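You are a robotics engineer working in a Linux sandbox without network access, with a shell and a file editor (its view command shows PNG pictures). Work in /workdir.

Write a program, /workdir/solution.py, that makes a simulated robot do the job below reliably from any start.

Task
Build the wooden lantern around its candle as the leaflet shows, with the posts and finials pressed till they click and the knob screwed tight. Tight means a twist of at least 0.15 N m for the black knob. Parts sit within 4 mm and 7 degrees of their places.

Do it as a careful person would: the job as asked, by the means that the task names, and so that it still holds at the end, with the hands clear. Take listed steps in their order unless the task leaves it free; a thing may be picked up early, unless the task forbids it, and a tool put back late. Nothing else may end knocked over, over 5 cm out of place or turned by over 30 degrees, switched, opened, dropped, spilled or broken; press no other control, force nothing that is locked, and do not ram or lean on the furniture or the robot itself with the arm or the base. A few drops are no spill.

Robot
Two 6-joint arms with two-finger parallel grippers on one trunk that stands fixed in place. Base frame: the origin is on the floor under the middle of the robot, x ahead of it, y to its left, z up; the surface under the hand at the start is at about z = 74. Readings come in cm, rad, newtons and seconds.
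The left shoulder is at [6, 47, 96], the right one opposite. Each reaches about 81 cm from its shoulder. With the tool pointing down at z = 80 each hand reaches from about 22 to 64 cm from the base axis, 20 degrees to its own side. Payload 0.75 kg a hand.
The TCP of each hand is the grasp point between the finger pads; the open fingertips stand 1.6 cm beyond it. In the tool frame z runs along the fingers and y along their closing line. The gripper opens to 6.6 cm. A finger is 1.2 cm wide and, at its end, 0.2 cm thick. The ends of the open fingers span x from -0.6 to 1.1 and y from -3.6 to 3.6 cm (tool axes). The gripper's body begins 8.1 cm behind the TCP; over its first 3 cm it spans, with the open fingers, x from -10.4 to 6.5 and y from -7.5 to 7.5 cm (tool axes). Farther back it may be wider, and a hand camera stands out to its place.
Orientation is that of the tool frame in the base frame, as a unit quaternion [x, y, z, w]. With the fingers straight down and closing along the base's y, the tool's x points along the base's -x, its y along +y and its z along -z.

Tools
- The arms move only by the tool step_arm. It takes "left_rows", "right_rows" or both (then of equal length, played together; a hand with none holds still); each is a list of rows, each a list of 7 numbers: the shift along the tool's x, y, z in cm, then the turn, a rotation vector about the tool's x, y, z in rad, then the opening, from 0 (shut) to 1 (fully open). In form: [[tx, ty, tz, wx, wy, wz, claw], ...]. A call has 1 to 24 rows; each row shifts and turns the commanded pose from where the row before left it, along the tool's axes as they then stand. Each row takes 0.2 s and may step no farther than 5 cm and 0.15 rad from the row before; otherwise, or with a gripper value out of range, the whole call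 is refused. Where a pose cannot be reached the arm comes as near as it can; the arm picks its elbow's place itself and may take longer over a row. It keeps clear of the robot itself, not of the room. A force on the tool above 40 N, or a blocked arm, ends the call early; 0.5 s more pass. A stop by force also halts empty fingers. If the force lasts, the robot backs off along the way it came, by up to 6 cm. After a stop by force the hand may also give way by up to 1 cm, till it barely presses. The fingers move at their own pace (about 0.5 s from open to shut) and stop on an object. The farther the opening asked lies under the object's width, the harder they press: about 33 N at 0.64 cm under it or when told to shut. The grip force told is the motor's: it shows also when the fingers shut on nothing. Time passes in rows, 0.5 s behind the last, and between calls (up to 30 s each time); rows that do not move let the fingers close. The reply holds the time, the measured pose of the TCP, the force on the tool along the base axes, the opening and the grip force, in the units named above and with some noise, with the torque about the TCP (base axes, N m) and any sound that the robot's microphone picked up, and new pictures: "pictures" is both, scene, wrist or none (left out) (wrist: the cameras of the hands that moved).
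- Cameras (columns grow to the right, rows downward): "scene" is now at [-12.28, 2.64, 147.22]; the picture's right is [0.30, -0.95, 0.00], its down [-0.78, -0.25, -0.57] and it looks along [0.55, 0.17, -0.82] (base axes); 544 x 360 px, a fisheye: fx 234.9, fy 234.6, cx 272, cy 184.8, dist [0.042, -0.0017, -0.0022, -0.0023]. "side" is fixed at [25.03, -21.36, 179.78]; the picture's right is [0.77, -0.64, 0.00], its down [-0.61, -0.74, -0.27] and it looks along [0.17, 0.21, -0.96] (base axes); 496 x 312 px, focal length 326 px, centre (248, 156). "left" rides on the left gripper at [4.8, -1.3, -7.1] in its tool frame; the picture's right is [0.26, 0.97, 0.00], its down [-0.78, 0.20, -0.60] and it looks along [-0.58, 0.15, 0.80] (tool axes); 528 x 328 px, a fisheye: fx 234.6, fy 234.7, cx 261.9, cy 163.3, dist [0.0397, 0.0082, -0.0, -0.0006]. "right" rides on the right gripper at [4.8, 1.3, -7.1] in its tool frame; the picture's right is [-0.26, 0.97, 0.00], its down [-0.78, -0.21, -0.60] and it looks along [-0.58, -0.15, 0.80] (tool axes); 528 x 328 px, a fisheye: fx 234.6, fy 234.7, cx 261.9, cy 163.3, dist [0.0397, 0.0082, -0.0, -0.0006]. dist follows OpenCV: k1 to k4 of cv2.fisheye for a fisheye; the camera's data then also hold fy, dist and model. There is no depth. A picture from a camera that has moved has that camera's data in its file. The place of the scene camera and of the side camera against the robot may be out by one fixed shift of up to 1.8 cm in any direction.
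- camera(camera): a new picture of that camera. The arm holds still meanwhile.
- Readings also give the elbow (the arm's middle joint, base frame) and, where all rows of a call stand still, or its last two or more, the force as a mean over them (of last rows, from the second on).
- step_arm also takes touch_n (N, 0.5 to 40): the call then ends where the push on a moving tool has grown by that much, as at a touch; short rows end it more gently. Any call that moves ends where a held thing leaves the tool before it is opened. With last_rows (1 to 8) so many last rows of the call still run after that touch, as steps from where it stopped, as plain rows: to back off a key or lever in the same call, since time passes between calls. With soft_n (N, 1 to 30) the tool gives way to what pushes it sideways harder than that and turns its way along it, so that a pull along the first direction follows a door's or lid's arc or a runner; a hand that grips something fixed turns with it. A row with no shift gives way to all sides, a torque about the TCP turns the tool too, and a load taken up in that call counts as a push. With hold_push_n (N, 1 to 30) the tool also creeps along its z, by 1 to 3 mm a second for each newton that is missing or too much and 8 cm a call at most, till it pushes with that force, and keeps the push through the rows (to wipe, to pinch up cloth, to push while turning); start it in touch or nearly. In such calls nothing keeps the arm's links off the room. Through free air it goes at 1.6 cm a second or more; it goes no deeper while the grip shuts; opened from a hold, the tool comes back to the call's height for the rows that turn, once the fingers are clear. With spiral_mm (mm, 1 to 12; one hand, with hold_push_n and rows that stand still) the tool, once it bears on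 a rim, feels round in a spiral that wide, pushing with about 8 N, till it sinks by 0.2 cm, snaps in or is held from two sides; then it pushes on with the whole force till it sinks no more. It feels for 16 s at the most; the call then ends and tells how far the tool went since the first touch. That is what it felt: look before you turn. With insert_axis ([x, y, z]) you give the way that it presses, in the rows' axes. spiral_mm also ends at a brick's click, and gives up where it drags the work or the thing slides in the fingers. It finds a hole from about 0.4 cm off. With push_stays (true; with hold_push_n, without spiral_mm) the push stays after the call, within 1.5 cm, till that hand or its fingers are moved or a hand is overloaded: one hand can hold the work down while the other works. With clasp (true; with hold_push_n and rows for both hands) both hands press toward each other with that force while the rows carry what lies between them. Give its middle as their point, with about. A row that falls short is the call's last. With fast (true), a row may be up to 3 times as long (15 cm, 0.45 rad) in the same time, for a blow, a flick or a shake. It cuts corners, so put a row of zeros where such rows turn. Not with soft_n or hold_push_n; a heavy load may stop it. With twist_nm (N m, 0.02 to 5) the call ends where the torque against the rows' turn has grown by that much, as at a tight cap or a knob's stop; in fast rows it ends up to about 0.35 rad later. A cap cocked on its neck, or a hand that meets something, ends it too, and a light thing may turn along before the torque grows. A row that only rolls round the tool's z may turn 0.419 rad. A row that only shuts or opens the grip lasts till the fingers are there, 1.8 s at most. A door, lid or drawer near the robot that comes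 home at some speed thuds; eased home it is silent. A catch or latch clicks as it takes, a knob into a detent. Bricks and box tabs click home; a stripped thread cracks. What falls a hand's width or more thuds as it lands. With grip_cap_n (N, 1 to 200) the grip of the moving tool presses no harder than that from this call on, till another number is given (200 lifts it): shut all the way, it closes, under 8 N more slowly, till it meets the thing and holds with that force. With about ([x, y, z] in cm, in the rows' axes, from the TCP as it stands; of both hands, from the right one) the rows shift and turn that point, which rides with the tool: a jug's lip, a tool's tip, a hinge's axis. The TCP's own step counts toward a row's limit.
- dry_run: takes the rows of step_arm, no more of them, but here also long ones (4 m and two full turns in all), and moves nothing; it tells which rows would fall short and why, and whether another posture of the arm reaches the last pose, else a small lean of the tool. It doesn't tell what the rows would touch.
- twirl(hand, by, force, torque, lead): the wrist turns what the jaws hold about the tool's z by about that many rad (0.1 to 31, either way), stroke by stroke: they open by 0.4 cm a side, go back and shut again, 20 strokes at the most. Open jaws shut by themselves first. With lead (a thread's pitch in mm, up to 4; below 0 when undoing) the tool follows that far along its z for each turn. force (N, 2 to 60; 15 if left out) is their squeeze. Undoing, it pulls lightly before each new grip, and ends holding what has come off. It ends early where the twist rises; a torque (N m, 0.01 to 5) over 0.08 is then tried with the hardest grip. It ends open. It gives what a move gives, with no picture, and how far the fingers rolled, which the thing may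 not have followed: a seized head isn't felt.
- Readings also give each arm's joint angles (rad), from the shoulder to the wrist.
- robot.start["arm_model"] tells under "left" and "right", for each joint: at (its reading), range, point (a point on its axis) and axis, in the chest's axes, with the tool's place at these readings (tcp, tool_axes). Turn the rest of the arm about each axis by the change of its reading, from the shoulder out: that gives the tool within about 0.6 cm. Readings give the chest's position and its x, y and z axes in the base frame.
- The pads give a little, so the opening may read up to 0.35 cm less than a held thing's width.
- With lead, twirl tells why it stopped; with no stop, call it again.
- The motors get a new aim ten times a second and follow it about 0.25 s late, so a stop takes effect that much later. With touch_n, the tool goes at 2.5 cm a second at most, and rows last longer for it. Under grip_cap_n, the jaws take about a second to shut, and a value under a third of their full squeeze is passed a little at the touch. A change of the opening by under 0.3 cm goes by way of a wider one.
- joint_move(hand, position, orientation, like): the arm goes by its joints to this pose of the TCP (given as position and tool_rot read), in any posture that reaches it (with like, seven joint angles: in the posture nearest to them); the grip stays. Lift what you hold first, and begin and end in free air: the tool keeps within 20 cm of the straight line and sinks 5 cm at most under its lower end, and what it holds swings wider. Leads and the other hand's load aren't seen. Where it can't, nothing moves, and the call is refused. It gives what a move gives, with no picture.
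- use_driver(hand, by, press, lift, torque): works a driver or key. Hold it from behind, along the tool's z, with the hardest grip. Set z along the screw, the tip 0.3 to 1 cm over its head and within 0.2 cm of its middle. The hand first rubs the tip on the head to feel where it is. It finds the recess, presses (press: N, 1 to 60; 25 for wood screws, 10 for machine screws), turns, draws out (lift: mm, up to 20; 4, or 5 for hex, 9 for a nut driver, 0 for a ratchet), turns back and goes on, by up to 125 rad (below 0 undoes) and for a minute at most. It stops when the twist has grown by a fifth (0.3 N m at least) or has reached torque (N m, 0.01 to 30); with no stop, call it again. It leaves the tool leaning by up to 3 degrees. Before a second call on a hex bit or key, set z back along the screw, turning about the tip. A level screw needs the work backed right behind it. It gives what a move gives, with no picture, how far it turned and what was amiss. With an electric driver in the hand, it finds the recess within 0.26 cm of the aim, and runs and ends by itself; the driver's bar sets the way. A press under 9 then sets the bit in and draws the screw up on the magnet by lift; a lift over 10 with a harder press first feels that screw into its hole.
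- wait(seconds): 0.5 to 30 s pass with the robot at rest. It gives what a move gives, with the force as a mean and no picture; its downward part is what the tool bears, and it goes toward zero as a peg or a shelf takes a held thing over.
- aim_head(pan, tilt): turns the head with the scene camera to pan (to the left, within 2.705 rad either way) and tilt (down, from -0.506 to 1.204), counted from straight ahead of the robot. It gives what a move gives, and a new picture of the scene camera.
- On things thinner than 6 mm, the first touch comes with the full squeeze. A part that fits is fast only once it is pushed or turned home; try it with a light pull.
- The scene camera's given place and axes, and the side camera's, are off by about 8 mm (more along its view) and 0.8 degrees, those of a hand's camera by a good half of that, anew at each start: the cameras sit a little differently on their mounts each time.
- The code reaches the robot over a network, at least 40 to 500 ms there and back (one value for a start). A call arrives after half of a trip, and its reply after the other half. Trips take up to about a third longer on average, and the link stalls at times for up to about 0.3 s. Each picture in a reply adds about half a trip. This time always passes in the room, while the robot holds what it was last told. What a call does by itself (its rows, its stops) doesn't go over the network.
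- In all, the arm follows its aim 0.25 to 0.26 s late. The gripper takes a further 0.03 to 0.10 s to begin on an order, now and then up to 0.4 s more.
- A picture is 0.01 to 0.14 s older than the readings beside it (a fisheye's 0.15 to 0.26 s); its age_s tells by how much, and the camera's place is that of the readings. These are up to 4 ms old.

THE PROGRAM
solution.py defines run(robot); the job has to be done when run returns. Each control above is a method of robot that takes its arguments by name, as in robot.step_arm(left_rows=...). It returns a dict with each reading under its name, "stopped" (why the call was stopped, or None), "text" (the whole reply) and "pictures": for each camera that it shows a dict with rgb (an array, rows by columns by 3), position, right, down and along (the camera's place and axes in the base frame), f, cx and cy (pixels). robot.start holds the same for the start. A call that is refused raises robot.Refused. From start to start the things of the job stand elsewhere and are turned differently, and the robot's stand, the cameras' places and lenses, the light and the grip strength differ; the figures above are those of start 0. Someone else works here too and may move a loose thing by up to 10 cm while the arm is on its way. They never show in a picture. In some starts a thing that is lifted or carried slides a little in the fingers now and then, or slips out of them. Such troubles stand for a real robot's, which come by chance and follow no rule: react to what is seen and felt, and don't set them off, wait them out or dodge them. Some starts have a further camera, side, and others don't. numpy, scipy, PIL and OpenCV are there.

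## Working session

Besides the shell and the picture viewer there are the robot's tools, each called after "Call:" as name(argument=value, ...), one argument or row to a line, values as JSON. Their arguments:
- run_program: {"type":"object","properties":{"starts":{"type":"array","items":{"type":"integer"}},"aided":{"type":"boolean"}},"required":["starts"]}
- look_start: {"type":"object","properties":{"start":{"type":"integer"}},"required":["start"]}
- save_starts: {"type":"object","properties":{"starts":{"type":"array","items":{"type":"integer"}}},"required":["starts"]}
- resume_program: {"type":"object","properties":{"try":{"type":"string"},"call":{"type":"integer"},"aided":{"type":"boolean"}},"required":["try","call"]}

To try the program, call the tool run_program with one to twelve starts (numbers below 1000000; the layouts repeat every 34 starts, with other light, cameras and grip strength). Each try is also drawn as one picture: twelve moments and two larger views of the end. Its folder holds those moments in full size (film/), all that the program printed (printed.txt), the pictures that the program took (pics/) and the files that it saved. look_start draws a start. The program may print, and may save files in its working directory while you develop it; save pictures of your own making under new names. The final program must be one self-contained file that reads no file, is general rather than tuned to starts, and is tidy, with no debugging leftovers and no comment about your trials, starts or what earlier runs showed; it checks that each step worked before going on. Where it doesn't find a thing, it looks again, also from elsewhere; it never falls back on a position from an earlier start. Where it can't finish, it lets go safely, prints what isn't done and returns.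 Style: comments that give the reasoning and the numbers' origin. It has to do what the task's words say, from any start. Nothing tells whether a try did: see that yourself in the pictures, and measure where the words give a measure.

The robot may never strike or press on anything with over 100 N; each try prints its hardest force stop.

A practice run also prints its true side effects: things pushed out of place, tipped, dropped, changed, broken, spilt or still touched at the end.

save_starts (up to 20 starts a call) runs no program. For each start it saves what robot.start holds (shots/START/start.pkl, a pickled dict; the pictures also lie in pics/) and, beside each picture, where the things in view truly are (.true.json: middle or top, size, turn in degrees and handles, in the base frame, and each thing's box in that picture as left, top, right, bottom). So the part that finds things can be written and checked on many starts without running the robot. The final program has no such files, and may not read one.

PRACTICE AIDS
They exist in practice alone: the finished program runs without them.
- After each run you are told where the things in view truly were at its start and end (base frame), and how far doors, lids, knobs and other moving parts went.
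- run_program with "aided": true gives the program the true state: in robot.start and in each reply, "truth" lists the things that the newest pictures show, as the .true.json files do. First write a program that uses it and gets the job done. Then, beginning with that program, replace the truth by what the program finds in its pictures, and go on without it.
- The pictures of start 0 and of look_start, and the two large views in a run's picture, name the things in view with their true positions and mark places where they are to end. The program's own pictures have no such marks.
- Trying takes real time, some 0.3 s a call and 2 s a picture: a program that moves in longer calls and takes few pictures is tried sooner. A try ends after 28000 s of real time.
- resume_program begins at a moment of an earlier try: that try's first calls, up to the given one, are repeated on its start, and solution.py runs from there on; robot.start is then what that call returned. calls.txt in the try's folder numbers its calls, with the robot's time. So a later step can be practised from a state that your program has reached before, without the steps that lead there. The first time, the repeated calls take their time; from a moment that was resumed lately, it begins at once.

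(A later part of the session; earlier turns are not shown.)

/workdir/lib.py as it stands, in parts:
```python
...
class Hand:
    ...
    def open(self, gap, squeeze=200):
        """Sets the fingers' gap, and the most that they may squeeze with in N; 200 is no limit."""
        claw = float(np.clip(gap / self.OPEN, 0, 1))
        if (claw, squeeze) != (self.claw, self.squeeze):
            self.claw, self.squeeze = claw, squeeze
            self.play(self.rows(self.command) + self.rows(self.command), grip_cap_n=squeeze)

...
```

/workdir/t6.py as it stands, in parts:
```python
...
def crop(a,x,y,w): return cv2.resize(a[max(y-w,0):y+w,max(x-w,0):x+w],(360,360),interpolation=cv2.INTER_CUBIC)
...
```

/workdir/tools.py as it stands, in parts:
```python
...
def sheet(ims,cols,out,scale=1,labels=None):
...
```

```bash
cd /workdir; awk '$2>880 && $2<1010' runs/028_start119/calls.txt | awk '{printf "%s:%d:%s ", $1,$2,substr($4,1,3)}'; echo; ls runs/028_start119/pics | grep png | sort -n | awk -F_ '$1>470 && $1<620' | tr '\n' ' '; echo; awk '$2>1200 && $2<1440' runs/028_start163/calls.txt | awk '{printf "%s:%d:%s ", $1,$2,substr($4,1,3)}'; cat see.py | head -40
```

```text
498:884:ste 499:886:ste 500:886:cam 501:887:ste 502:889:ste 503:889:cam 504:892:ste 505:892:cam 506:893:ste 507:895:ste 508:895:cam 509:902:ste 510:907:ste 511:908:ste 512:908:cam 513:908:cam 514:913:ste 515:913:cam 516:913:cam 517:916:ste 518:916:cam 519:917:cam 520:921:ste 521:922:cam 522:922:cam 523:925:ste 524:926:cam 525:926:cam 526:930:ste 527:930:cam 528:930:cam 529:933:ste 530:933:cam 531:934:cam 532:935:ste 533:936:cam 534:936:cam 535:939:ste 536:939:cam 537:939:cam 538:941:ste 539:941:cam 540:941:cam 541:945:ste 542:946:cam 543:946:cam 544:948:ste 545:948:cam 546:948:cam 547:951:ste 548:951:cam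 549:951:cam 550:953:ste 551:953:cam 552:953:cam 553:956:ste 554:956:cam 555:956:cam 556:958:ste 557:958:cam 558:959:cam 559:961:ste 560:961:cam 561:962:cam 562:964:ste 563:964:cam 564:964:cam 565:967:ste 566:967:cam 567:967:cam 568:969:ste 569:969:cam 570:969:cam 571:972:ste 572:972:cam 573:972:cam 574:974:ste 575:974:cam 576:974:cam 577:979:ste 578:979:cam 579:979:cam 580:981:ste 581:981:cam 582:981:cam 583:984:ste 584:984:cam 585:984:cam 586:986:ste 587:986:cam 588:987:cam 589:989:ste 590:990:cam 591:990:cam 592:993:ste 593:993:cam 594:993:cam 595:996:ste 596:996:cam 597:996:cam 598:998:ste 599:998:cam 600:998:cam 601:1001:ste 602:1001:cam 603:1001:cam 604:1003:ste 605:1003:cam 606:1004:cam 607:1006:ste 608:1007:cam 609:1007:cam 610:1009:ste 611:1009:cam 612:1009:cam 
472_left.png 475_left.png 476_right.png 479_left.png 480_right.png 492_left.png 493_right.png 498_left.png 499_right.png 503_left.png 506_left.png 508_left.png 510_left.png 512_left.png 515_left.png 518_left.png 519_right.png 521_left.png 522_right.png 524_left.png 525_right.png 539_left.png 540_right.png 544_left.png 545_right.png 549_right.png 552_right.png 554_right.png 558_right.png 562_right.png 563_left.png 565_right.png 566_left.png 568_right.png 569_left.png 571_right.png 572_left.png 574_right.png 575_left.png 577_right.png 578_left.png 580_right.png 581_left.png 583_right.png 584_left.png 586_right.png 587_left.png 589_right.png 590_left.png 593_right.png 594_left.png 596_right.png 597_left.png 599_right.png 600_left.png 602_right.png 603_left.png 605_right.png 606_left.png 608_right.png 609_left.png 611_right.png 612_left.png 614_right.png 615_left.png 617_right.png 618_left.png 
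700:1204:ste 701:1204:cam 702:1204:cam 703:1210:ste 704:1210:cam 705:1211:cam 706:1217:ste 707:1217:cam 708:1218:cam 709:1224:ste 710:1227:ste 711:1227:cam 712:1227:cam 713:1234:ste 714:1234:cam 715:1234:cam 716:1241:ste 717:1243:ste 718:1246:ste 719:1246:cam 720:1247:cam 721:1253:ste 722:1256:ste 723:1256:cam 724:1256:cam 725:1263:ste 726:1263:cam 727:1263:cam 728:1269:ste 729:1269:cam 730:1270:cam 731:1275:ste 732:1278:ste 733:1278:cam 734:1279:cam 735:1285:ste 736:1285:cam 737:1285:cam 738:1291:ste 739:1293:ste 740:1294:cam 741:1294:cam 742:1300:ste 743:1302:ste 744:1305:ste 745:1305:cam 746:1306:cam 747:1311:ste 748:1311:cam 749:1317:joi 750:1323:ste 751:1328:ste 752:1330:ste 753:1332:ste 754:1333:ste 755:1334:ste 756:1336:ste 757:1337:ste 758:1338:joi 759:1338:cam 760:1339:cam 761:1343:ste 762:1343:cam 763:1349:ste 764:1351:ste 765:1351:cam 766:1357:ste 767:1361:ste 768:1361:cam 769:1367:ste 770:1367:cam 771:1372:ste 772:1372:cam 773:1377:ste 774:1377:cam 775:1383:ste 776:1389:ste 777:1390:ste 778:1390:cam 779:1395:ste 780:1395:cam 781:1399:ste 782:1399:cam 783:1405:ste 784:1405:cam 785:1411:ste 786:1414:ste 787:1414:cam 788:1418:ste 789:1418:cam 790:1424:ste 791:1424:cam 792:1428:ste 793:1428:cam 794:1434:ste 795:1434:cam # see.py START[:RUN] call call ... [--raw] [--crop=x0,y0,x1,y1] [--sc=2] [--cols=2]: pictures with the fitted edges
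import sys,pickle,glob,os,cv2,numpy as np
from PIL import Image
from tools import sheet
def rd(a):
    s,_,n=a.partition(':'); return sorted(glob.glob(f'/workdir/runs/{"%03d"%int(n) if n else "*"}_start{s}'))[-1]
def stream(f):
    f=open(f,'rb'); out=[]
    while True:
        try: out.append(pickle.load(f))
        except Exception: return out
def first(d):
    l=open(d+'/log.txt').readline(); return int(l[1:].split()[0])*('=====' in l)
def pics(d):
    L=stream(d+'/log.pkl'); n0=first(d); out={}
    for c in('left','right','scene','side'):
        F=sorted(glob.glob(f'{d}/pics/*_{c}.png'),key=lambda f:int(os.path.basename(f).split('_')[0])); use=[k for k,e in enumerate(L) if c in e[2]['pictures']]
        for k,f in zip(use[::-1],F[::-1]): out.setdefault(n0+k,{})[c]=f
    return L,n0,out
if __name__=='__main__':
    o=dict(a[2:].partition('=')[::2] for a in sys.argv if a.startswith('--')); A=[a for a in sys.argv[1:] if not a.startswith('--')]
    ims=[]; lab=[]; sc=float(o.get('sc',1.5))
    for a in A:
        if a[0]=='s' or a is A[0]: d=rd(a.lstrip('s')); L,n0,P=pics(d); D={e[0]:e for e in stream(d+'/dots.pkl')}; continue
        n=int(a); f=list(P[n].values())[0]; im=np.array(Image.open(f).convert('RGB')); h,w=im.shape[:2]
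        if 'gamma' in o: im=(255*(im/255)**float(o['gamma'])).astype(np.uint8)
        im=cv2.resize(im,None,fx=sc,fy=sc,interpolation=cv2.INTER_CUBIC)
        if n in D and 'raw' not in o:
            free=np.unpackbits(D[n][3])[:h*w].reshape(h,w); cs,_=cv2.findContours(cv2.resize(free,None,fx=sc,fy=sc,interpolation=0),cv2.RETR_LIST,cv2.CHAIN_APPROX_SIMPLE); cv2.drawContours(im,cs,-1,(90,90,255),1)
            for u,v,g in D[n][2]: cv2.circle(im,(int(((u+.5)*sc-.5)*16),int(((v+.5)*sc-.5)*16)),14,(0,255,255) if g else (255,0,0),-1,cv2.LINE_AA,4)
        if 'crop' in o: x0,y0,x1,y1=(int(float(v)*sc) for v in o['crop'].split(',')); im=im[y0:y1,x0:x1]
        ims.append(im); lab.append(n)
    sheet(ims,int(o.get('cols',2)),'/workdir/v/a.png',1,lab)
```

```bash
cd /workdir; cat src/b_shapes.py; sed -n 1,140p src/h_plan.py
```

```text
# ---------------------------------------------------------------- shapes

GREEN, BROWN, CREAM, WHITE, BLACK, GREY = range(6)


class Shape:
    """A thing as boxes, upright cylinders and balls, with sample points on its edges.

    An edge point is a row of: place, direction of the edge, the normals of the two faces that
    meet there, colour, and the length of edge that it stands for.
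    """

    def __init__(self, colour, spacing):
        self.colour, self.spacing = colour, spacing
        self.boxes, self.cylinders, self.balls = [], [], []
        self.edges = np.zeros((0, 14))

    def _points(self, place, along, face1, face2, colour, length):
        rows = np.zeros((len(place), 14))
        rows[:, :3], rows[:, 3:6], rows[:, 6:9], rows[:, 9:12] = place, along, face1, face2
        rows[:, 12], rows[:, 13] = self.colour if colour is None else colour, length / len(place)
        return rows

    def line(self, a, b, face1, face2, colour=None):
        a, b = np.array(a, float), np.array(b, float)
        count = max(2, round(norm(b - a) / self.spacing))
        place = a + np.outer((np.arange(count) + 0.8) / (count + 0.6), b - a)   # keeps off the corners
        self.edges = np.vstack([self.edges, self._points(place, unit(b - a), face1, face2, colour, norm(b - a))])
        return self

    def rectangle(self, x, y, z, wide, deep, facing, inward=False, colour=None):
        """The rim of a level face that looks up (1) or down (-1); inward makes it a hole's rim."""
        for side, along, half, length in ((0, 1, wide / 2, deep / 2), (1, 0, deep / 2, wide / 2)):
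            for out in (np.eye(3)[side], -np.eye(3)[side]):
                middle, reach = np.array([x, y, z]) + out * half, np.eye(3)[along] * length
                self.line(middle - reach, middle + reach, UP * facing, -out if inward else out, colour)
        return self

    def ring(self, x, y, z, radius, facing, inward=False, colour=None):
        count = max(10, round(2 * np.pi * radius / self.spacing))
        angle = np.arange(count) * 2 * np.pi / count
        out = np.c_[np.cos(angle), np.sin(angle), np.zeros(count)]
        rows = self._points([x, y, z] + radius * out, cross(UP, out), UP * facing, -out if inward else out,
                            colour, 2 * np.pi * radius)
        self.edges = np.vstack([self.edges, rows])
        return self

    def solid(self, x, y, low, high, wide, deep):
        self.boxes.append((np.array([x, y, (low + high) / 2]), np.array([wide, deep, high - low]) / 2))
        return self

    def box(self, x, y, low, high, wide, deep, ends=(-1, 1), colour=None):
        for facing in ends:
            self.rectangle(x, y, high if facing > 0 else low, wide, deep, facing, colour=colour)
        for i, j in itertools.product((-1, 1), repeat=2):
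            corner = x + i * wide / 2, y + j * deep / 2
            self.line((*corner, low), (*corner, high), (i, 0, 0), (0, j, 0), colour)
        return self.solid(x, y, low, high, wide, deep)

    def cylinder(self, x, y, low, high, radius, ends=(-1, 1), colour=None):
        for facing in ends:
            self.ring(x, y, high if facing > 0 else low, radius, facing, colour=colour)
        self.cylinders.append((x, y, low, high, radius, colour))
        return self

    def ball(self, z, radius, half_height, cut=np.inf):
        """A ball that may be squashed, or cut flat this far above and below its middle."""
        self.balls.append((np.array([0, 0, z]), np.array([radius, radius, half_height]), cut))
        return self

    def done(self):
        """Works out the boxes round all solids, and the ball round those."""
        self.blocks = (self.boxes + [(middle, np.minimum(half, [np.inf, np.inf, cut])) for middle, half, cut in self.balls]
                       + [(np.array([x, y, (low + high) / 2]), np.array([r, r, (high - low) / 2]))
                          for x, y, low, high, r, _ in self.cylinders])
        self.rounding = [0.0] * len(self.boxes) + [half[0] for _, half in self.blocks[len(self.boxes):]]
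        extremes = np.array([*self.edges[:, :3], *(middle + sign * half for middle, half in self.blocks for sign in (-1, 1))])
        low, high = extremes.min(0), extremes.max(0)
        self.middle, self.half = (low + high) / 2, (high - low) / 2
        self.radius, self.height = norm(self.half), high[2]
        return self

    def outline(self, eye):
        """The edge points that face the eye, with the outlines of the round solids."""
        view = eye - self.edges[:, :3]
        found = [self.edges[((view * self.edges[:, 6:9]).sum(1) > 0) | ((view * self.edges[:, 9:12]).sum(1) > 0)]]
        for x, y, low, high, radius, colour in self.cylinders:
            towards = eye[:2] - [x, y]
            count = max(1, round((high - low) / self.spacing))
            heights = np.outer(low + (high - low) * (np.arange(count) + 0.5) / count, UP)
            for sign in (-1, 1) if norm(towards) > 1.5 * radius else ():
                angle = np.arctan2(towards[1], towards[0]) + sign * np.arccos(radius / norm(towards))
                out, view = np.array([np.cos(angle), np.sin(angle), 0]), np.array([*unit(towards), 0])
                found.append(self._points([x, y, 0] + radius * out + heights, UP, out + view, out - view,
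                                          colour, high - low))
        for middle, half, cut in self.balls:
            view = (eye - middle) / half
            first = unit(cross(view, np.array([0.6, 0.8, 0])))
            second, angle = cross(unit(view), first), np.arange(32)[:, None] * np.pi / 16
            out = first * np.cos(angle) + second * np.sin(angle)
            place = view / (view @ view) + np.sqrt(max(1 - 1 / (view @ view), 0)) * out
            found.append(self._points(middle + place * half, unit(cross(view, out) * half), out + unit(view),
                                      out - unit(view), None, 2 * np.pi * half[0])[abs(place * half)[:, 2] < cut])
        return np.vstack(found)

    def hides(self, points, eye):
        """Which of the points have one of the solids between them and the eye."""
        skin = 0.02   # a point on a solid's own surface must not count as behind it
        ray = eye - points + 1e-9
        hidden = np.zeros(len(points), bool)

        def slabs(start, way, half):
            a, b = (-half - start) / way, (half - start) / way
            return np.minimum(a, b).max(1), np.maximum(a, b).min(1)

        def sphere(start, way):
            a, b = (way * way).sum(1), (start * way).sum(1)
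            root = np.sqrt(np.maximum(b * b - a * ((start * start).sum(1) - 1), 0))
            return (-b - root) / a, (-b + root) / a

        spans = [slabs(points - middle, ray, half - skin) for middle, half in self.boxes]
        # A cylinder is a ball without end that is cut flat.
        rods = [((x, y, (low + high) / 2), np.array([r, r, np.inf]), (high - low) / 2) for x, y, low, high, r, _ in self.cylinders]
        for middle, half, cut in self.balls + rods:
            a = sphere((points - middle) / (half - skin), ray / (half - skin))
            b = slabs(points[:, 2:] - middle[2], ray[:, 2:], cut - skin)
            spans.append((np.maximum(a[0], b[0]), np.minimum(a[1], b[1])))
        for enter, leave in spans:
            hidden |= (leave > np.maximum(enter, 0)) & (enter < 1)
        return hidden


# The kit's sizes, measured from close pictures of its parts. Each part's origin is the middle of
# its underside.
BASE_TOP = 2.0
CORNERS = [(5.0 * i, 5.0 * j) for i, j in ((1, 1), (-1, 1), (-1, -1), (1, -1))]
TENON, POST_TOP = 1.1, 14.12
PANEL_HEIGHT = 12.8
ROOF_TOP, SCREW_TOP = 1.42, 7.7
ROOF_PINS = [(1.045 * x, 1.045 * y) for x, y in CORNERS]
BLOCK_HEIGHT = 1.2
BLOCK_WIDTHS = {'large block': 5.8, 'medium block': 4.5, 'small block': 3.2}
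TRAY_FLOOR, TRAY_RIM, TRAY_SIZE = 0.5, 1.5, (32.0, 28.0)
LEAFLET_LEAN = 0.41
RACK_PLACES, POST_ROW, PANEL_ROW = (-4.6, 0.6, 5.8, 11.0), -6.95, 6.05   # along and across the left tray


def kit_shapes():
    shapes = {}
    base = shapes['base'] = Shape(BROWN, 0.5).box(0, 0, 0.25, BASE_TOP, 14.5, 14.5)
    base.cylinder(0, 0, BASE_TOP, BASE_TOP + 0.7, 0.33, (1,), CREAM)
    for x, y in CORNERS:
        base.rectangle(x, y, BASE_TOP, 1.2, 1.2, 1, inward=True)
    shapes['dish'] = Shape(BROWN, 0.4).cylinder(0, 0, 0, 1.5, 2.9).ring(0, 0, 1.5, 2.3, 1, inward=True)
    shapes['candle'] = Shape(CREAM, 0.5).cylinder(0, 0, 0, 7.0, 2.19).solid(0, 0, 7.0, 8.9, 0.8, 0.8)
    post = shapes['post'] = Shape(GREY, 0.6).box(0, 0, TENON, POST_TOP, 2.0, 2.0).box(0, 0, 0, TENON, 1.1, 1.1, (-1,))
    post.cylinder(0, 0, POST_TOP, 15.0, 0.33, (1,), CREAM)
    for R, y in itertools.product(map(about_z, QUARTERS), (-0.29, 0.29)):   # a groove in each face
        post.line(R @ [1, y, TENON], R @ [1, y, POST_TOP - 0.3], R[:, 0], R[:, 0])
    shapes['panel'] = Shape(BROWN, 0.7).box(0, 0, 0, PANEL_HEIGHT, 8.6, 0.5)
    roof = shapes['roof'] = Shape(GREY, 0.5).box(0, 0, 0, ROOF_TOP, 13.25, 13.25)
    roof.box(0, 0, ROOF_TOP, 4.8, 1.15, 1.15, (1,), CREAM).cylinder(0, 0, 4.8, SCREW_TOP, 0.36, (1,))
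    for x, y in ROOF_PINS:
        roof.cylinder(x, y, ROOF_TOP, ROOF_TOP + 0.7, 0.3, (1,), CREAM)
    for name, wide in BLOCK_WIDTHS.items():
        block = shapes[name] = Shape(BROWN, 0.35).box(0, 0, 0, BLOCK_HEIGHT, wide, wide)
        block.rectangle(0, 0, BLOCK_HEIGHT, 1.3, 1.3, 1, inward=True)
    bead = shapes['bead'] = Shape(GREY, 0.2).ball(0.9, 1.24, 1.24, cut=0.9)
    bead.ring(0, 0, 0, 0.835, -1).ring(0, 0, 1.8, 0.835, 1).ring(0, 0, 1.8, 0.44, 1, inward=True)
    knob = shapes['knob'] = Shape(BLACK, 0.3).cylinder(0, 0, 0, 0.9, 1.08, (-1,))
    knob.cylinder(0, 0, 0.9, 1.86, 1.48, (-1,)).ball(1.86, 1.48, 1.24)
    shapes['finial'] = Shape(BLACK, 0.2).cylinder(0, 0, 0, 0.95, 0.83, (-1,)).ball(0.95, 0.83, 0.85)
    long, wide = TRAY_SIZE
    tray = shapes['tray'] = Shape(GREEN, 1.0).rectangle(0, 0, 0, long - 0.25, wide - 0.25, -1)
    tray.rectangle(0, 0, TRAY_RIM - 0.15, long - 0.1, wide - 0.1, 1)   # the rim is rounded
    tray.solid(0, 0, 0, TRAY_FLOOR, long - 0.3, wide - 0.3)
    for sign in (-1, 1):
        tray.solid(sign * (long / 2 - 0.3), 0, 0, TRAY_RIM - 0.15, 0.35, wide - 0.25)
        tray.solid(0, sign * (wide / 2 - 0.3), 0, TRAY_RIM - 0.15, long - 0.25, 0.35)
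    rack = shapes['rack'] = Shape(CREAM, 0.8).box(3.2, POST_ROW, TRAY_FLOOR, TRAY_FLOOR + TENON, 20.0, 3.4, (1,))
    for x in RACK_PLACES:
        rack.solid(x - 0.65, PANEL_ROW, TRAY_FLOOR, 1.7, 0.6, 7.2).solid(x + 0.65, PANEL_ROW, TRAY_FLOOR, 1.7, 0.6, 7.2)
    shapes['leaflet'] = Shape(CREAM, 1.5).box(0, 0, 0, 29.7, 0.3, 42.0)
    # The robot's own stand, with the margin at which the arms refuse to go nearer.
    shapes['stand'] = Shape(BLACK, 1.0).solid(-6, 0, 0, 85.0, 50, 130)
    shapes['wall'] = Shape(GREY, 1.0).solid(0, -5, 0, 100, 200, 10)
    shapes['sticks'] = Shape(CREAM, 0.8).box(10, 5, TRAY_FLOOR, 1.7, 0.8, 10, (1,)).box(4, 5, TRAY_FLOOR, 1.7, 0.8, 10, (1,))
    # The gripper behind its fingers, within the span that the task gives: the rail, the bracket,
    # the camera and the wrist.
    shapes['gripper'] = (Shape(BLACK, 1.0).solid(0.25, 0, -11.1, -8.1, 7.5, 15.0).solid(-6.9, 0, -14.0, -8.1, 7.0, 6.0)
                         .solid(5.0, 0, -11.0, -6.2, 3.0, 5.0).solid(0, 0, -23.0, -11.1, 7.0, 7.0))
    shapes['fingers'] = Shape(BLACK, 1.0).solid(0.6, 0, -8.1, 1.6, 5.0, 13.0)
    shapes['forearm'] = Shape(BLACK, 1.0).solid(0, 0, -3.0, FOREARM, 7.0, 7.0)
    return {name: shape.done() for name, shape in shapes.items()}


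SHAPES = kit_shapes()

# A finger in the tool frame, measured from the hand cameras' pictures, with y counted outward from
# its inner face. Its tip, knuckle, bulge and root are each given as z, both ends in x, and thickness.
FINGER = [(1.6, -0.18, 0.78, 0.21), (-3.4, -1.4, 1.9, 3.0), (-4.7, -1.7, 2.95, 3.9), (-7.0, -2.0, 3.2, 4.2)]
TIP = np.array([0.3, 0.0, 1.6])


def finger_corners(gap, side):
    """The corners of each section; the inner face recedes a little from the tip on."""
    return [np.array([(x, side * (gap / 2 + y), z) for x in (back, front) for y in (0.065 * (TIP[2] - z), thick)])
            for z, back, front, thick in FINGER]


def finger_section(z):
    """A finger's ends in x and its thickness at this z."""
    sections = np.array(FINGER)[::-1]
    return [np.interp(z, sections[:, 0], sections[:, k]) for k in (1, 2, 3)]


def finger_bodies(gap):
    """Both fingers as stacks of boxes, for what they hide."""
    shape = Shape(BLACK, 1.0)
    for side, (low, high) in itertools.product((-1, 1), itertools.pairwise((-8.1, -4.7, -2.8, -1.2, 0.3, 1.6))):
        back, front, thick = finger_section((low + high) / 2)
        shape.solid((back + front) / 2, side * (gap + thick) / 2, low, high, front - back, thick)
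    return shape.done()


def finger_shape(gap):
    """The edges that both fingertips show against the background: outer, inner and the very end."""
    shape = Shape(BLACK, 0.25)
    for side in (-1, 1):
        tip, inward = finger_corners(gap, side)[0], (0, -side, 0)
        shape.line(tip[3], tip[3] + [0.648, 1.17 * side, -3.0], (0.98, 0, 0.2), (0, 0.93 * side, 0.37))
        shape.line(tip[0], tip[0] + [-1.026, 0.264 * side, -3.0], (-0.95, 0, 0.3), inward)
        shape.line(tip[0], tip[2], UP, inward)
    return shape.done()


# ---------------------------------------------------------------- grips and seats

ORDER = ['dish', 'candle'] + ['post'] * 4 + ['panel'] * 4 + ['roof', *BLOCK_WIDTHS, 'bead', 'knob'] + ['finial'] * 4
ROOF_HEIGHT = BASE_TOP - TENON + POST_TOP

# For each kind: the height at which it is gripped, how far the fingertips reach beyond that, its
# width there, and how many turns about its axis leave it the same (24 stands for round).
# The base is lifted by its centre peg and the roof by its square one.
GRIPS = {'base': (2.45, 0.35, 0.66, 1), 'dish': (0.9, 0.65, 5.8, 24), 'candle': (5.9, 0.9, 4.4, 24),
         'post': (7.9, 1.2, 2.0, 4), 'panel': (12.1, 0.7, 0.5, 2), 'roof': (3.6, 1.1, 1.15, 4),
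         'bead': (0.9, 0.6, 2.4, 24), 'knob': (1.45, 1.0, 2.9, 24), 'finial': (0.92, 0.55, 1.66, 24),
         **{name: (0.7, 0.5, wide, 4) for name, wide in BLOCK_WIDTHS.items()}}


def back_off(kind):
    """How far the fingers come and go along themselves, to be well clear of a part."""
    return max(SHAPES[kind].height - GRIPS[kind][0] + GRIPS[kind][1] + 0.7, 3.3)


def headroom(kind):
    """How high a part is carried over a rim. Only a post is long enough to slide far down in the fingers and still be held."""
    return 2.4 if kind == 'post' else 1.2


def opening(kind, cramped=False):
    """The gap with which the fingers go round a part and let go of it."""
    return min(GRIPS[kind][2] + (0.55 if cramped else 1.4), Hand.OPEN)


@functools.cache
def bulk_round(kind, cramped=False):
    """The hand round a part, with all that its fingertips sweep over as they shut."""
    gap = opening(kind, cramped)
    swept = np.vstack([bulk(less) for less in np.linspace(GRIPS[kind][2], gap, 3)[:2]])
    return np.vstack([bulk(gap), swept[swept[:, 2] > 1]])


def turns(count):
    return np.array([pose(R=about_z(2 * np.pi * k / count)) for k in range(count)])


@functools.cache
def footprint(kind):
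    """Points all over the ground that a part covers, high enough to meet a tray's rim but not its floor."""
    ground = np.unique(skin(SHAPES[kind], 1.4)[:, :2].round(1), axis=0)
    return np.c_[ground, np.full(len(ground), TRAY_FLOOR + 0.1), np.zeros(len(ground))]


class Grip:
    """One way to hold a kind of part: hold is the fingers' pose in its frame."""

    def __init__(self, kind, tilt, heading=0.0, higher=0.0, shallower=0.0):
        height, beyond = GRIPS[kind][0] + higher, GRIPS[kind][1] - shallower
        R = tool_axes(heading, tilt)
        # Tilting must not bring the lower corner of a fingertip, which is 0.96 wide, any lower.
        place = (height + max(beyond * (np.cos(tilt) - 1) + 0.48 * abs(np.sin(tilt)), 0)) * UP
        # Fingers tilted this far would meet a post: they let a panel slide down the last of its way.
        # Holding it nearer to its side then gains reach, which is all that such a tilt is for.
        self.short = 3.0 if kind == 'panel' and abs(tilt) > 0.75 else 0.0
        place[0] = -2.0 * np.sign(tilt) * bool(self.short)
        middle = TIP * [kind != 'knob', 0, 1] - beyond * UP   # the knob is turned about the tool's own axis
        self.tilt, self.hold = tilt, pose(place - R @ middle, R)
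        # Tilted back, the camera is right over the part and sees nothing of a tall one's lower end.
        self.cost = 1.5 * tilt ** 2 + max(-tilt, 0) * height / 8 + self.short / 2 + 8 * (higher + shallower)


@functools.cache
def grips_for(kind):
    """The grips in which the hand clears the part and the table under it."""
    rests, headings = [pose(TABLE * UP)], np.arange(24) * np.pi / 12 if kind == 'base' else [0.0]   # the base's peg is round
    # Tilted back, the camera would come down on a post's top.
    grips = [Grip(kind, tilt, heading) for tilt in np.arange(-1 if kind == 'post' else -13, 14) / 10 for heading in headings]
    if kind == 'bead':   # in a tray's corner it can only be pinched above the rim
        grips += [Grip(kind, tilt, higher=0.8) for tilt in np.arange(-3, 4) / 5]
    if kind == 'finial':   # on its side it is held from across its axis
        rests += list(on_side(TABLE * UP, 0) @ turns(2))
        grips += [Grip(kind, sign * tilt, shallower=less) for sign in (-1, 1) for tilt in (1.45, 1.7, 2.0, 2.3) for less in (0, 0.25)]
    return [grip for grip in grips
            if any(Room([(SHAPES[kind], T)]).gap(T @ grip.hold, bulk(opening(kind)), upward=4) > 0.2 for T in rests)]


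class Seat:
    """Where a part belongs: a pose on an owner (None: on the table), and the heights at which it can catch on the way in."""

    def __init__(self, kind, owner, T, gates=(0.0,), clicks=False):
        self.kind, self.owner, self.T, self.gates, self.clicks = kind, owner, T, gates, clicks
        self.screwed = kind == 'knob' and owner is not None
        self.slack = np.clip(gates[-1] / 2, 0.4, 0.6)   # a part that seems lower than this is past all that could hold it up

    def frame(self):
        return pose() if self.owner is None else self.owner.pose()

    def pose(self):
        return self.frame() @ self.T

    def over(self, part, height):
        """The pose at this height over the seat that is nearest to the part's."""
        yaw = yaw_of(inverse(self.pose()) @ part.pose())
        count = GRIPS[self.kind][3]
        spin = about_z(yaw - (count <= 4) * wrap(yaw, 2 * np.pi / count))
        return self.frame() @ shifted(self.T @ pose(R=spin), height * UP)

    def height(self, part):
        return carry(inverse(self.frame()), part.pose()[:3, 3])[2] - self.T[2, 3]

    def miss(self, part):
        """How the part's lower end is off sideways and in its turn."""
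        return step_to(part.pose(), self.over(part, 0)) * [1, 1, 0, 0, 0, 1]

    def aside(self, part, aim=0):
        """How far the part's lower end is off its aim; a wide one's ends also count its turn."""
        return norm((self.miss(part) - aim) * [1, 1, 0, 0, 0, {'panel': 4.3, 'roof': 7.0}.get(self.kind, 0.8)])

    def has(self, part):
        """Whether the part is in the seat, or on its way in. A knob that only rests on its screw may have caught."""
        top = self.gates[0] + (0.15 if self.screwed else -0.2)
        return self.owner is not None and self.aside(part) < 0.3 and -0.5 < self.height(part) < top


def seats_for(kind, base, roof=None):
    """The leaflet's places for one kind of part. The roof may be yet to come."""
    roof = roof or Seat('roof', base, pose(ROOF_HEIGHT * UP))
    if kind == 'post':
        return [Seat(kind, base, pose((x, y, BASE_TOP - TENON)), [TENON], clicks=True) for x, y in CORNERS]
    if kind == 'panel':
        return [Seat(kind, base, pose(R=about_z(yaw)) @ pose((0, 5.0, BASE_TOP)), [POST_TOP - TENON]) for yaw in QUARTERS]
    if kind == 'finial':
        return [Seat(kind, roof, pose((x, y, ROOF_TOP)), [0.7], clicks=True) for x, y in ROOF_PINS]
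    owner, height, tops = {
        'dish': (base, BASE_TOP, [BASE_TOP + 0.7]), 'candle': (base, BASE_TOP + 0.75, [BASE_TOP + 1.5]),
        'roof': (base, ROOF_HEIGHT, [BASE_TOP - TENON + 15.0]),
        'bead': (roof, ROOF_TOP + 3 * BLOCK_HEIGHT, [SCREW_TOP]), 'knob': (roof, ROOF_TOP + 3 * BLOCK_HEIGHT + 1.8, [SCREW_TOP]),
        **{name: (roof, ROOF_TOP + k * BLOCK_HEIGHT, [SCREW_TOP, 4.8]) for k, name in enumerate(BLOCK_WIDTHS)}}[kind]
    return [Seat(kind, owner, pose(height * UP), [top - height for top in tops])]


# ---------------------------------------------------------------- planning
```

```bash
cd /workdir; cat > sh.py <<'E'
# sh.py DIR cols scale name name ... [crop x0,y0,x1,y1]
import sys,glob,numpy as np,cv2
from PIL import Image
from tools import sheet
d,cols,sc=sys.argv[1],int(sys.argv[2]),float(sys.argv[3]); crop=[a for a in sys.argv[4:] if ',' in a]; names=[a for a in sys.argv[4:] if ',' not in a]
ims=[]
for n in names:
    im=np.array(Image.open(glob.glob(f'runs/{d}/pics/{n}_*.png')[0]).convert('RGB'))
    if crop: x0,y0,x1,y1=map(int,crop[0].split(',')); im=im[y0:y1,x0:x1]
    ims.append(cv2.resize(im,None,fx=sc,fy=sc,interpolation=cv2.INTER_CUBIC))
sheet(ims,cols,'/workdir/v/a.png',1,names)
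E
python sh.py 028_start119 2 1.4 558 562 563 566 586 587
```

```text
(no output)
```

View /workdir/v/a.png

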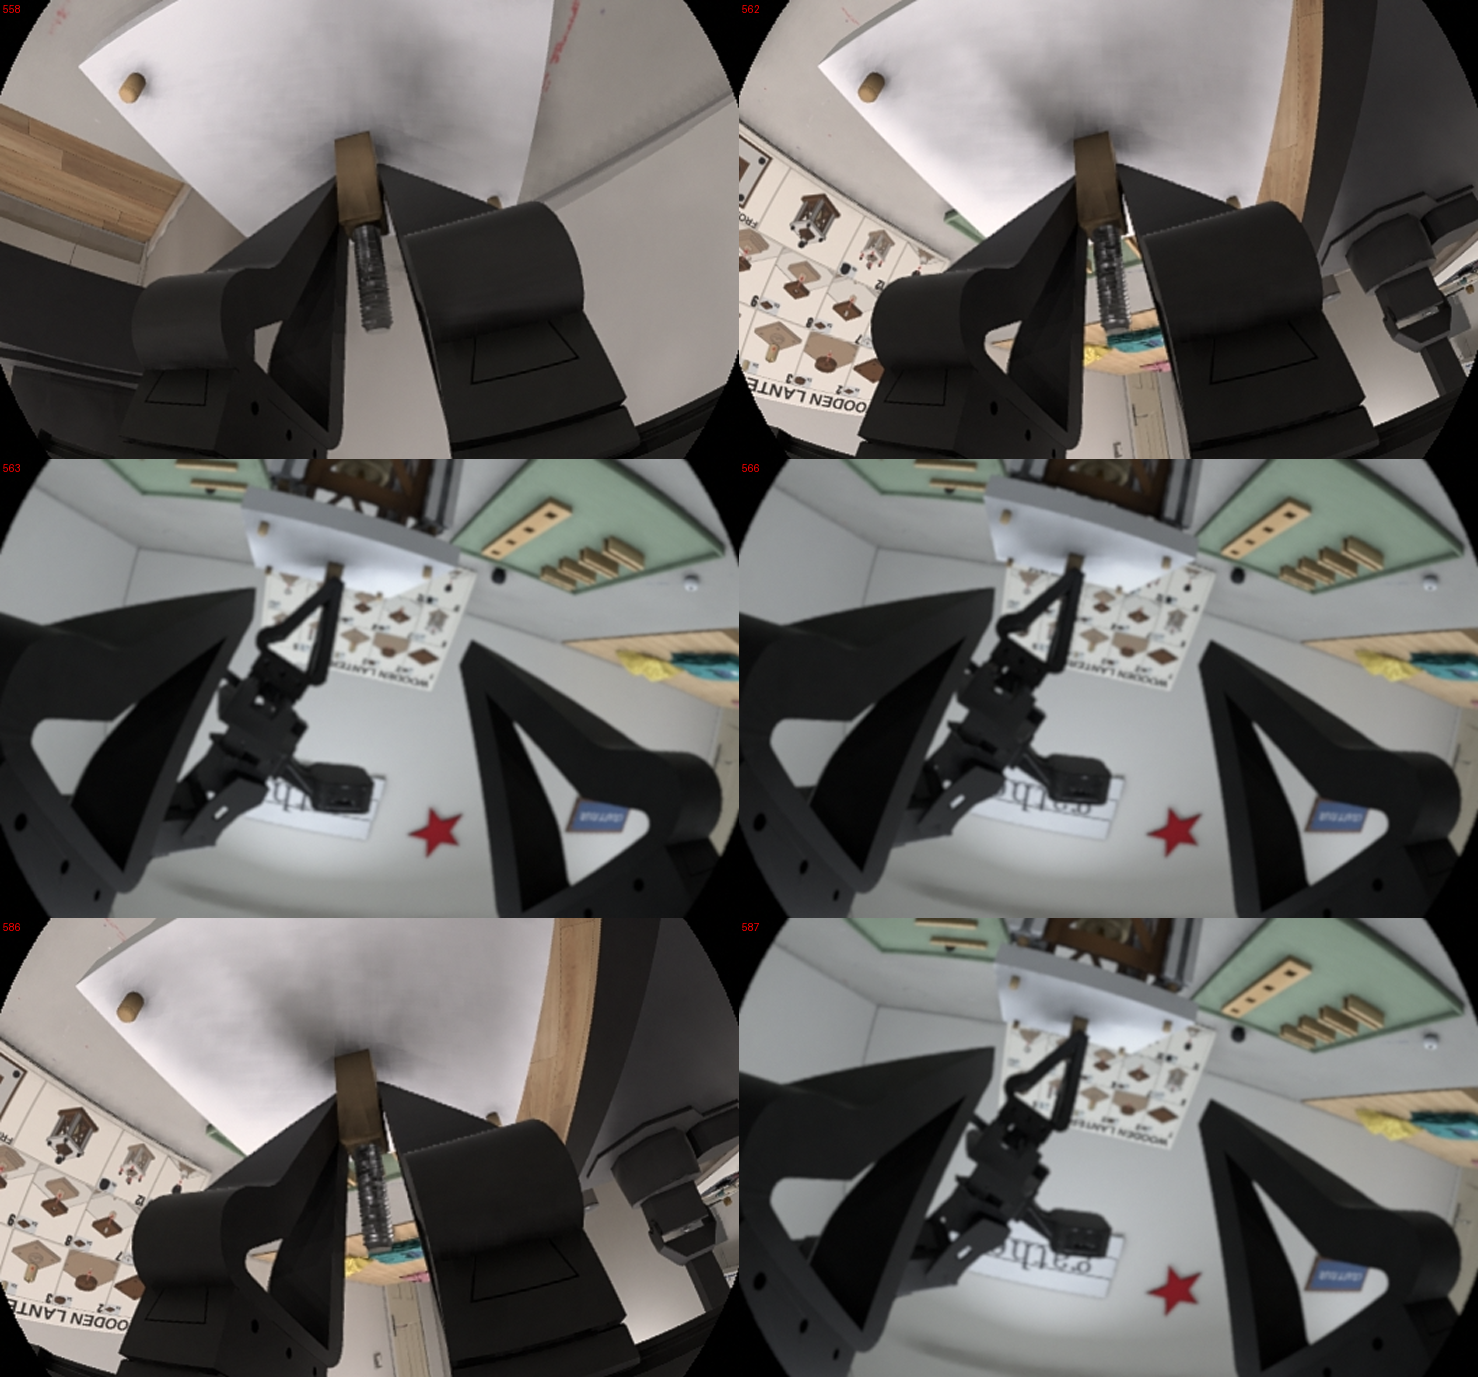

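```bash
cd /workdir; cat src/g_bench.py
```

```text
# ---------------------------------------------------------------- looking about

class Bench:
    """Both hands, and what their cameras have shown of the table."""
    # The right hand's first views, mirrored for the left: the TCP from the middle between the
    # trays, tilt and roll. The first shows both trays and the base; then the roll changes by
    # degrees, so that each view's error is small by what the ones before have taught.
    SURVEY = [(0, -16, 27, 0.6, -2.9), (8, -40, 27, 0.6, -2.9), (-8, -52, 27, 0.5, -2.9), (-14, -10, 28, 0.5, -2.9),
              (-6, -24, 24, 0.15, -1.7), (-14, -10, 24, 0.2, -0.7), (-18, -26, 24, 0, 0.9), (-20, -46, 26, -0.2, 0)]
    CLEAR_VIEWS = unit(np.array([[-0.22, 0, 1], [-0.42, 0, 1]]))   # in the tool frame: over and between the fingertips
    SLIDES = np.diag([0.8, 0.8, 0, 0, 0, 0.1])[[0, 1, 5]]   # about as far as a hand's camera follows edges

    def __init__(self, robot):
        self.world, self.hands, self.head, self.heard = World(), {}, None, []
        self.finder, self.surveyed = Finder(self.world), 0
        self.stand = self.world.add('stand', pose(), np.zeros(6))
        for side in HANDS:
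            self.hands[side] = Hand(robot, self.world, side, self.hands, self.heard)

    @property
    def base(self):
        return self.world.of('base')[0]

    def clicked(self):
        """A post or finial snaps as it goes home, and pops if it is drawn out again."""
        return [sound for sound in self.heard if sound in ('snap', 'pop')][-1:] == ['snap']

    def other(self, hand):
        return self.hands['left' if hand.side == 'right' else 'right']

    def visible(self):
        """The things whose shapes are known well enough to steer by."""
        return [thing for thing in self.world.things if thing.kind not in ('leaflet', 'wall', 'stand')]

    def placed(self, without=()):
        """Shapes and poses of all that is not in a hand."""
        return [(thing.shape, thing.pose()) for thing in self.world.things
                if thing not in without and not any(thing is hand.held for hand in self.hands.values())]

    def travel(self, hand, q):
        room, balls = Room(self.placed() + self.other(hand).solids()), hand.balls()
        if room.gap(hand.pose(q), balls) < min(room.gap(hand.pose(), balls), 0) - 0.4:
            raise Trouble(f'the {hand.side} hand has no room there')
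        if abs(q - hand.q).max() > hand.TICK:
            hand.follow(Router(hand, room, balls).way(hand.q, q))
        self.open_wide(hand)

    def open_wide(self, hand):
        """Clears the view of an empty hand's camera, if the fingers have room."""
        if not hand.held and hand.claw < 1:
            room = Room(self.placed())
            if room.gap(hand.pose(), bulk(hand.OPEN)) >= min(room.gap(hand.pose(), hand.balls()), 0.3):
                hand.open(hand.OPEN)

    def aimed(self, hand, place, tilt, roll):
        """The readings for a pose that is given for the right hand, or its mirror image for the left."""
        sign = 1 if hand.side == 'right' else -1
        place = np.array(place) * [1, sign, 1]
        way = place - SHOULDER[hand.side]
        return hand.posture(pose(place, tool_axes(np.arctan2(way[1], way[0]), tilt, sign * roll)))

    def park(self, hand):
        self.travel(hand, self.aimed(hand, (30, -50, 108), 0, 0))

    def look(self, hand, tries=2):
        """Takes a picture with a hand's camera and learns from it."""
        picture = Picture(hand.call('camera', camera=hand.side)['pictures'][hand.side], hand.camera)
        if hand.gap > 3 and not hand.held:
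            hand.fingers.shape = finger_shape(hand.gap)
            self.world.study(picture, [hand.fingers], 1)
        for either in self.hands.values():
            either.hide(picture)
        world = self.world
        things = self.visible()
        before = world.x.copy(), world.P.copy()
        picture.sights = world.study(picture, things, tries)
        for thing, slips, least in self.slips():
            share, worth = picture.shows(thing)
            if share < least and worth > 12:
                better, unknowns = world.trace(picture, thing, slips, 0.85 * worth)   # hiding edges must not pay
                if better > max(share + 0.1, 0.5):
                    world.x, world.P = before
                    world.x[thing.unknowns] = unknowns
                    world.P[thing.unknowns, thing.unknowns] += 0.1 * slips.T @ slips
                    before = world.x.copy(), world.P.copy()
                    picture.sights = world.study(picture, things, tries)
        return picture

    def slips(self):
        """What can move unfelt: a part in the fingers, and the base on the table.

        Each comes with its three likeliest steps, and the share of its edges below which these are tried.
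        """
        for part in filter(None, (hand.held for hand in self.hands.values())):
            across, along, lever = np.array([0.0, 1, 0]), part.local()[:3, 2], part.local()[:3, 3] - TIP / 2
            aside = cross(across, along)
            swing, rock = (np.append(cross(axis, lever), axis) for axis in (0.1 * across, 0.03 * aside))
            # Pictures hardly show how far a post has slid along itself; that is left to the touch.
            yield part, np.array([swing, np.pad(0.4 * aside, (0, 3)), rock if part.kind == 'post' else np.pad(0.5 * along, (0, 3))]), 0.6
        for base in self.world.of('base'):
            if base.parent is None:
                yield from ((base, size * self.SLIDES, least) for size, least in ((1, 0.6), (2.5, 0.3)))

    def look_with_head(self):
        data = self.hands['left'].call('aim_head', pan=0, tilt=0.9)['pictures']['scene']
        self.head = self.head or Camera(self.world, camera_pose(data), [0.8] * 3 + [0.012] * 3)   # the task's error
        picture = Picture(data, self.head)
        for hand in self.hands.values():
            hand.hide(picture)
        return picture

    def find_trays(self):
        """Finds the large things from the head, and with them what stands in the trays' racks."""
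        world, picture = self.world, self.look_with_head()
        trays, bases = (self.finder.guesses(kind, [picture], count, []) for kind, count in (('tray', 2), ('base', 1)))
        if len(trays) < 2 or not bases:
            raise Trouble('the trays and the base are not to be seen')
        rough, exact = spread(1.5, 0.02, 0.002, 0.08), spread(0.2, 0.01, 0.001, 0.005)
        left, right = (world.add('tray', T, rough) for _, T in sorted(trays, key=lambda guess: -guess[1][1, 3]))
        world.add('base', bases[0][1], rough)
        rack = world.add('rack', pose(), exact, left)
        world.add('sticks', pose(), exact, right)
        for x in RACK_PLACES:
            world.add('post', pose((x, POST_ROW, TRAY_FLOOR)), spread(0.1, 0.01, 0.006, 0.02), rack)
            world.add('panel', upright((x, PANEL_ROW, TRAY_FLOOR), np.pi / 2), spread(0.15, 0.01, 0.015, 0.015), rack)
        world.study(picture, world.of('tray', 'base'))
        self.finder.find_leaflet(picture)
        world.add('wall', shifted(pose(right.pose()[:3, 3]), (0, -42, 0)), np.zeros(6))   # the nearest that the wall stands
        return picture

    def find_again(self, thing):
        """Follows the base or a tray, with all that it carries, to where it has been pushed."""
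        for hand in self.hands.values():
            self.park(hand)
        picture, old, doubt = self.look_with_head(), thing.pose(), spread(0.5, 0.02, 0.002, 0.05)
        starts = [old] + [shifted(old, 8 * about_z(angle)[0]) for angle in np.arange(6) * np.pi / 3]   # it goes by up to 10 cm
        best = 0.4, old
        for start in starts:
            thing.put(start, doubt)
            share, unknowns = self.world.trace(picture, thing, 5 * self.SLIDES)
            if share > best[0]:
                best = share, nudged(start, np.array(unknowns))
            if share > 0.7:
                break
        thing.put(best[1], doubt)
        if best[1] is old:
            raise Trouble(f'the {thing.kind} is not to be found')
        self.world.study(picture, self.visible())

    def sweep(self):
        """Pictures of the whole table from both hands."""
        middle = np.mean([tray.pose()[:3, 3] for tray in self.world.of('tray')], 0)
        pictures = []
        for hand in self.hands.values():
            self.park(self.other(hand))
            for *offset, tilt, roll in self.SURVEY:
                q = self.aimed(hand, middle * [0.5, 0.5 if hand.side == 'right' else -0.5, 1] + [26, 0, 0] + offset, tilt, roll)
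                if np.isfinite(strain(q)):
                    self.travel(hand, q)
                    pictures.append(self.look(hand, tries=8))
        return pictures

    def survey(self):
        world, finder = self.world, self.finder
        world.things = [self.stand]
        for hand in self.hands.values():
            hand.reckon()
        for hand in self.hands.values():
            self.park(hand)
        from_head = self.find_trays()
        pictures = self.sweep()
        world.study(from_head, world.of('tray', 'base', 'rack', 'post', 'panel'))
        for picture in pictures:
            world.anchor(picture, self.visible())
        pictures.append(from_head)
        finder.find_front_edge(pictures)
        missing = list(LOOSE)
        for thing in finder.find(LOOSE, pictures):
            missing.remove(thing.kind)
        # What is still missing after a few more views is hidden, and is sought again when it is needed.
        self.search(missing, None, pictures, 5)
        self.surveyed = finder.coverage(pictures)[1]

    def search(self, kinds, near, pictures, views, wanted=LOOSE):
        """Looks for things till the wanted ones among them are found.

        It looks from several sides round a place where they were last, then where the table was seen least.
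        """
        kinds, targets = list(kinds), []
        for view in range(views):
            if not set(kinds) & set(wanted):
                break
            target = near if near is not None and view < 3 else self.least_seen(pictures, targets, near)
            targets.append(target)
            hands = sorted(self.hands.values(), key=lambda hand: norm(target - SHOULDER[hand.side]))
            hand = hands[target is near and view == 2]
            with contextlib.suppress(Trouble):
                eyes = [picture.T[:3, 3] for picture in pictures if picture.q is not None]
                self.travel(hand, self.viewpoint(hand, box_corners(target, np.array([7, 7, 0])), 1.25,
                                                 self.other(hand).solids(), self.placed(), unlike=eyes))
                pictures.append(self.look(hand, tries=8))
                for thing in self.finder.find(kinds, pictures):
                    kinds.remove(thing.kind)

    def least_seen(self, pictures, tried, near):
        grid, weight = self.finder.coverage(pictures)
        need = np.exp(-(weight + self.surveyed * (near is None)) / 0.25) * self.finder.on_table(grid, 1)
        need *= (np.minimum(*(norm(grid - shoulder) for shoulder in SHOULDER.values())) < 80) & (abs(grid[..., 1] + 4) < 58)
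        for thing in self.world.of('base', 'roof', 'leaflet'):   # nothing shows under or behind these
            beyond = abs(carry(inverse(upright(thing.pose()[:3, 3], yaw_of(thing.pose()))), grid)[..., :2])
            need *= (beyond > [15 if thing.kind == 'leaflet' else 7, thing.shape.half[1]]).any(-1)
        need = cv2.blur(need, (9, 9)) / (1 + (0 if near is None else norm(grid - near) / 25))
        for target in tried:
            need *= 0.3 + 0.7 * ramp(norm(grid - target), 6, 16)
        return grid[np.unravel_index(need.argmax(), need.shape)]

    def viewpoint(self, hand, points, slope, keep_off=(), in_the_way=(), along=None, unlike=()):
        """A posture in which the camera looks down on the points at about this slope.

        The hand stays clear of the shapes to keep off. It looks rather along a level line, if one
        is given, and not from where the eyes were that it is to be unlike.
        """
        target, mount = points.mean(0), hand.camera.local()[:3, 3]
        way, poses = target - SHOULDER[hand.side], [hand.pose()]
        for swing, tilt, roll in itertools.product(np.arange(-0.9, 1, 0.3), np.arange(0, 1.5, 0.2), (0, -0.8, 0.8, -1.6, 1.6, -2.7, 2.7)):
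            R = tool_axes(np.arctan2(way[1], way[0]) + swing, tilt, roll)
            poses += [pose(target - R @ (distance * aim + mount), R) for distance in (19, 22, 26, 30, 35) for aim in self.CLEAR_VIEWS]
        poses = np.array(poses)
        postures, eyes = hand.posture(poses), poses[:, :3, 3] + poses[:, :3, :3] @ mount
        postures[0] = hand.q
        rays, travel = unit(eyes - target), norm((postures - hand.q) * [1, 1, 1, 0.5, 0.5, 0.3])
        shown = hand.sees(poses, points)
        costs = (0.5 * strain(postures) + norm(eyes - target) / 8 + 4 * (np.arcsin(rays[:, 2]) - slope) ** 2
                 + 0.2 * travel + 0.3 * (travel > 0) + 6 * (1 - shown.mean(1)))
        if along is not None:
            costs += 1.5 * (1 - (unit(rays[:, :2]) @ unit(along[:2])) ** 2)
        for eye in unlike:
            costs += 6 * ramp(rays @ unit(eye - target), 0.8, 1)
        router = Router(hand, Room(self.placed() + list(keep_off)), bulk(hand.OPEN))
        screens = [(shape, inverse(T)) for shape, T in [*in_the_way, (self.stand.shape, pose())]]
        best, tested = (np.inf, None), 0
        for k in np.argsort(costs):
            if costs[k] >= best[0] or tested > 60:
                break
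            gap = router.gap(postures[k])
            if gap > 2.0:
                hidden = np.any([shape.hides(carry(back, points), carry(back, eyes[k])) for shape, back in screens], 0)
                best, tested = min(best, (costs[k] + 0.5 * max(4 - gap, 0) + 5 * (hidden & shown[k]).mean(), k)), tested + 1
        if best[1] is None:
            raise Trouble(f'the {hand.side} hand finds no place to look from')
        return postures[best[1]]
```

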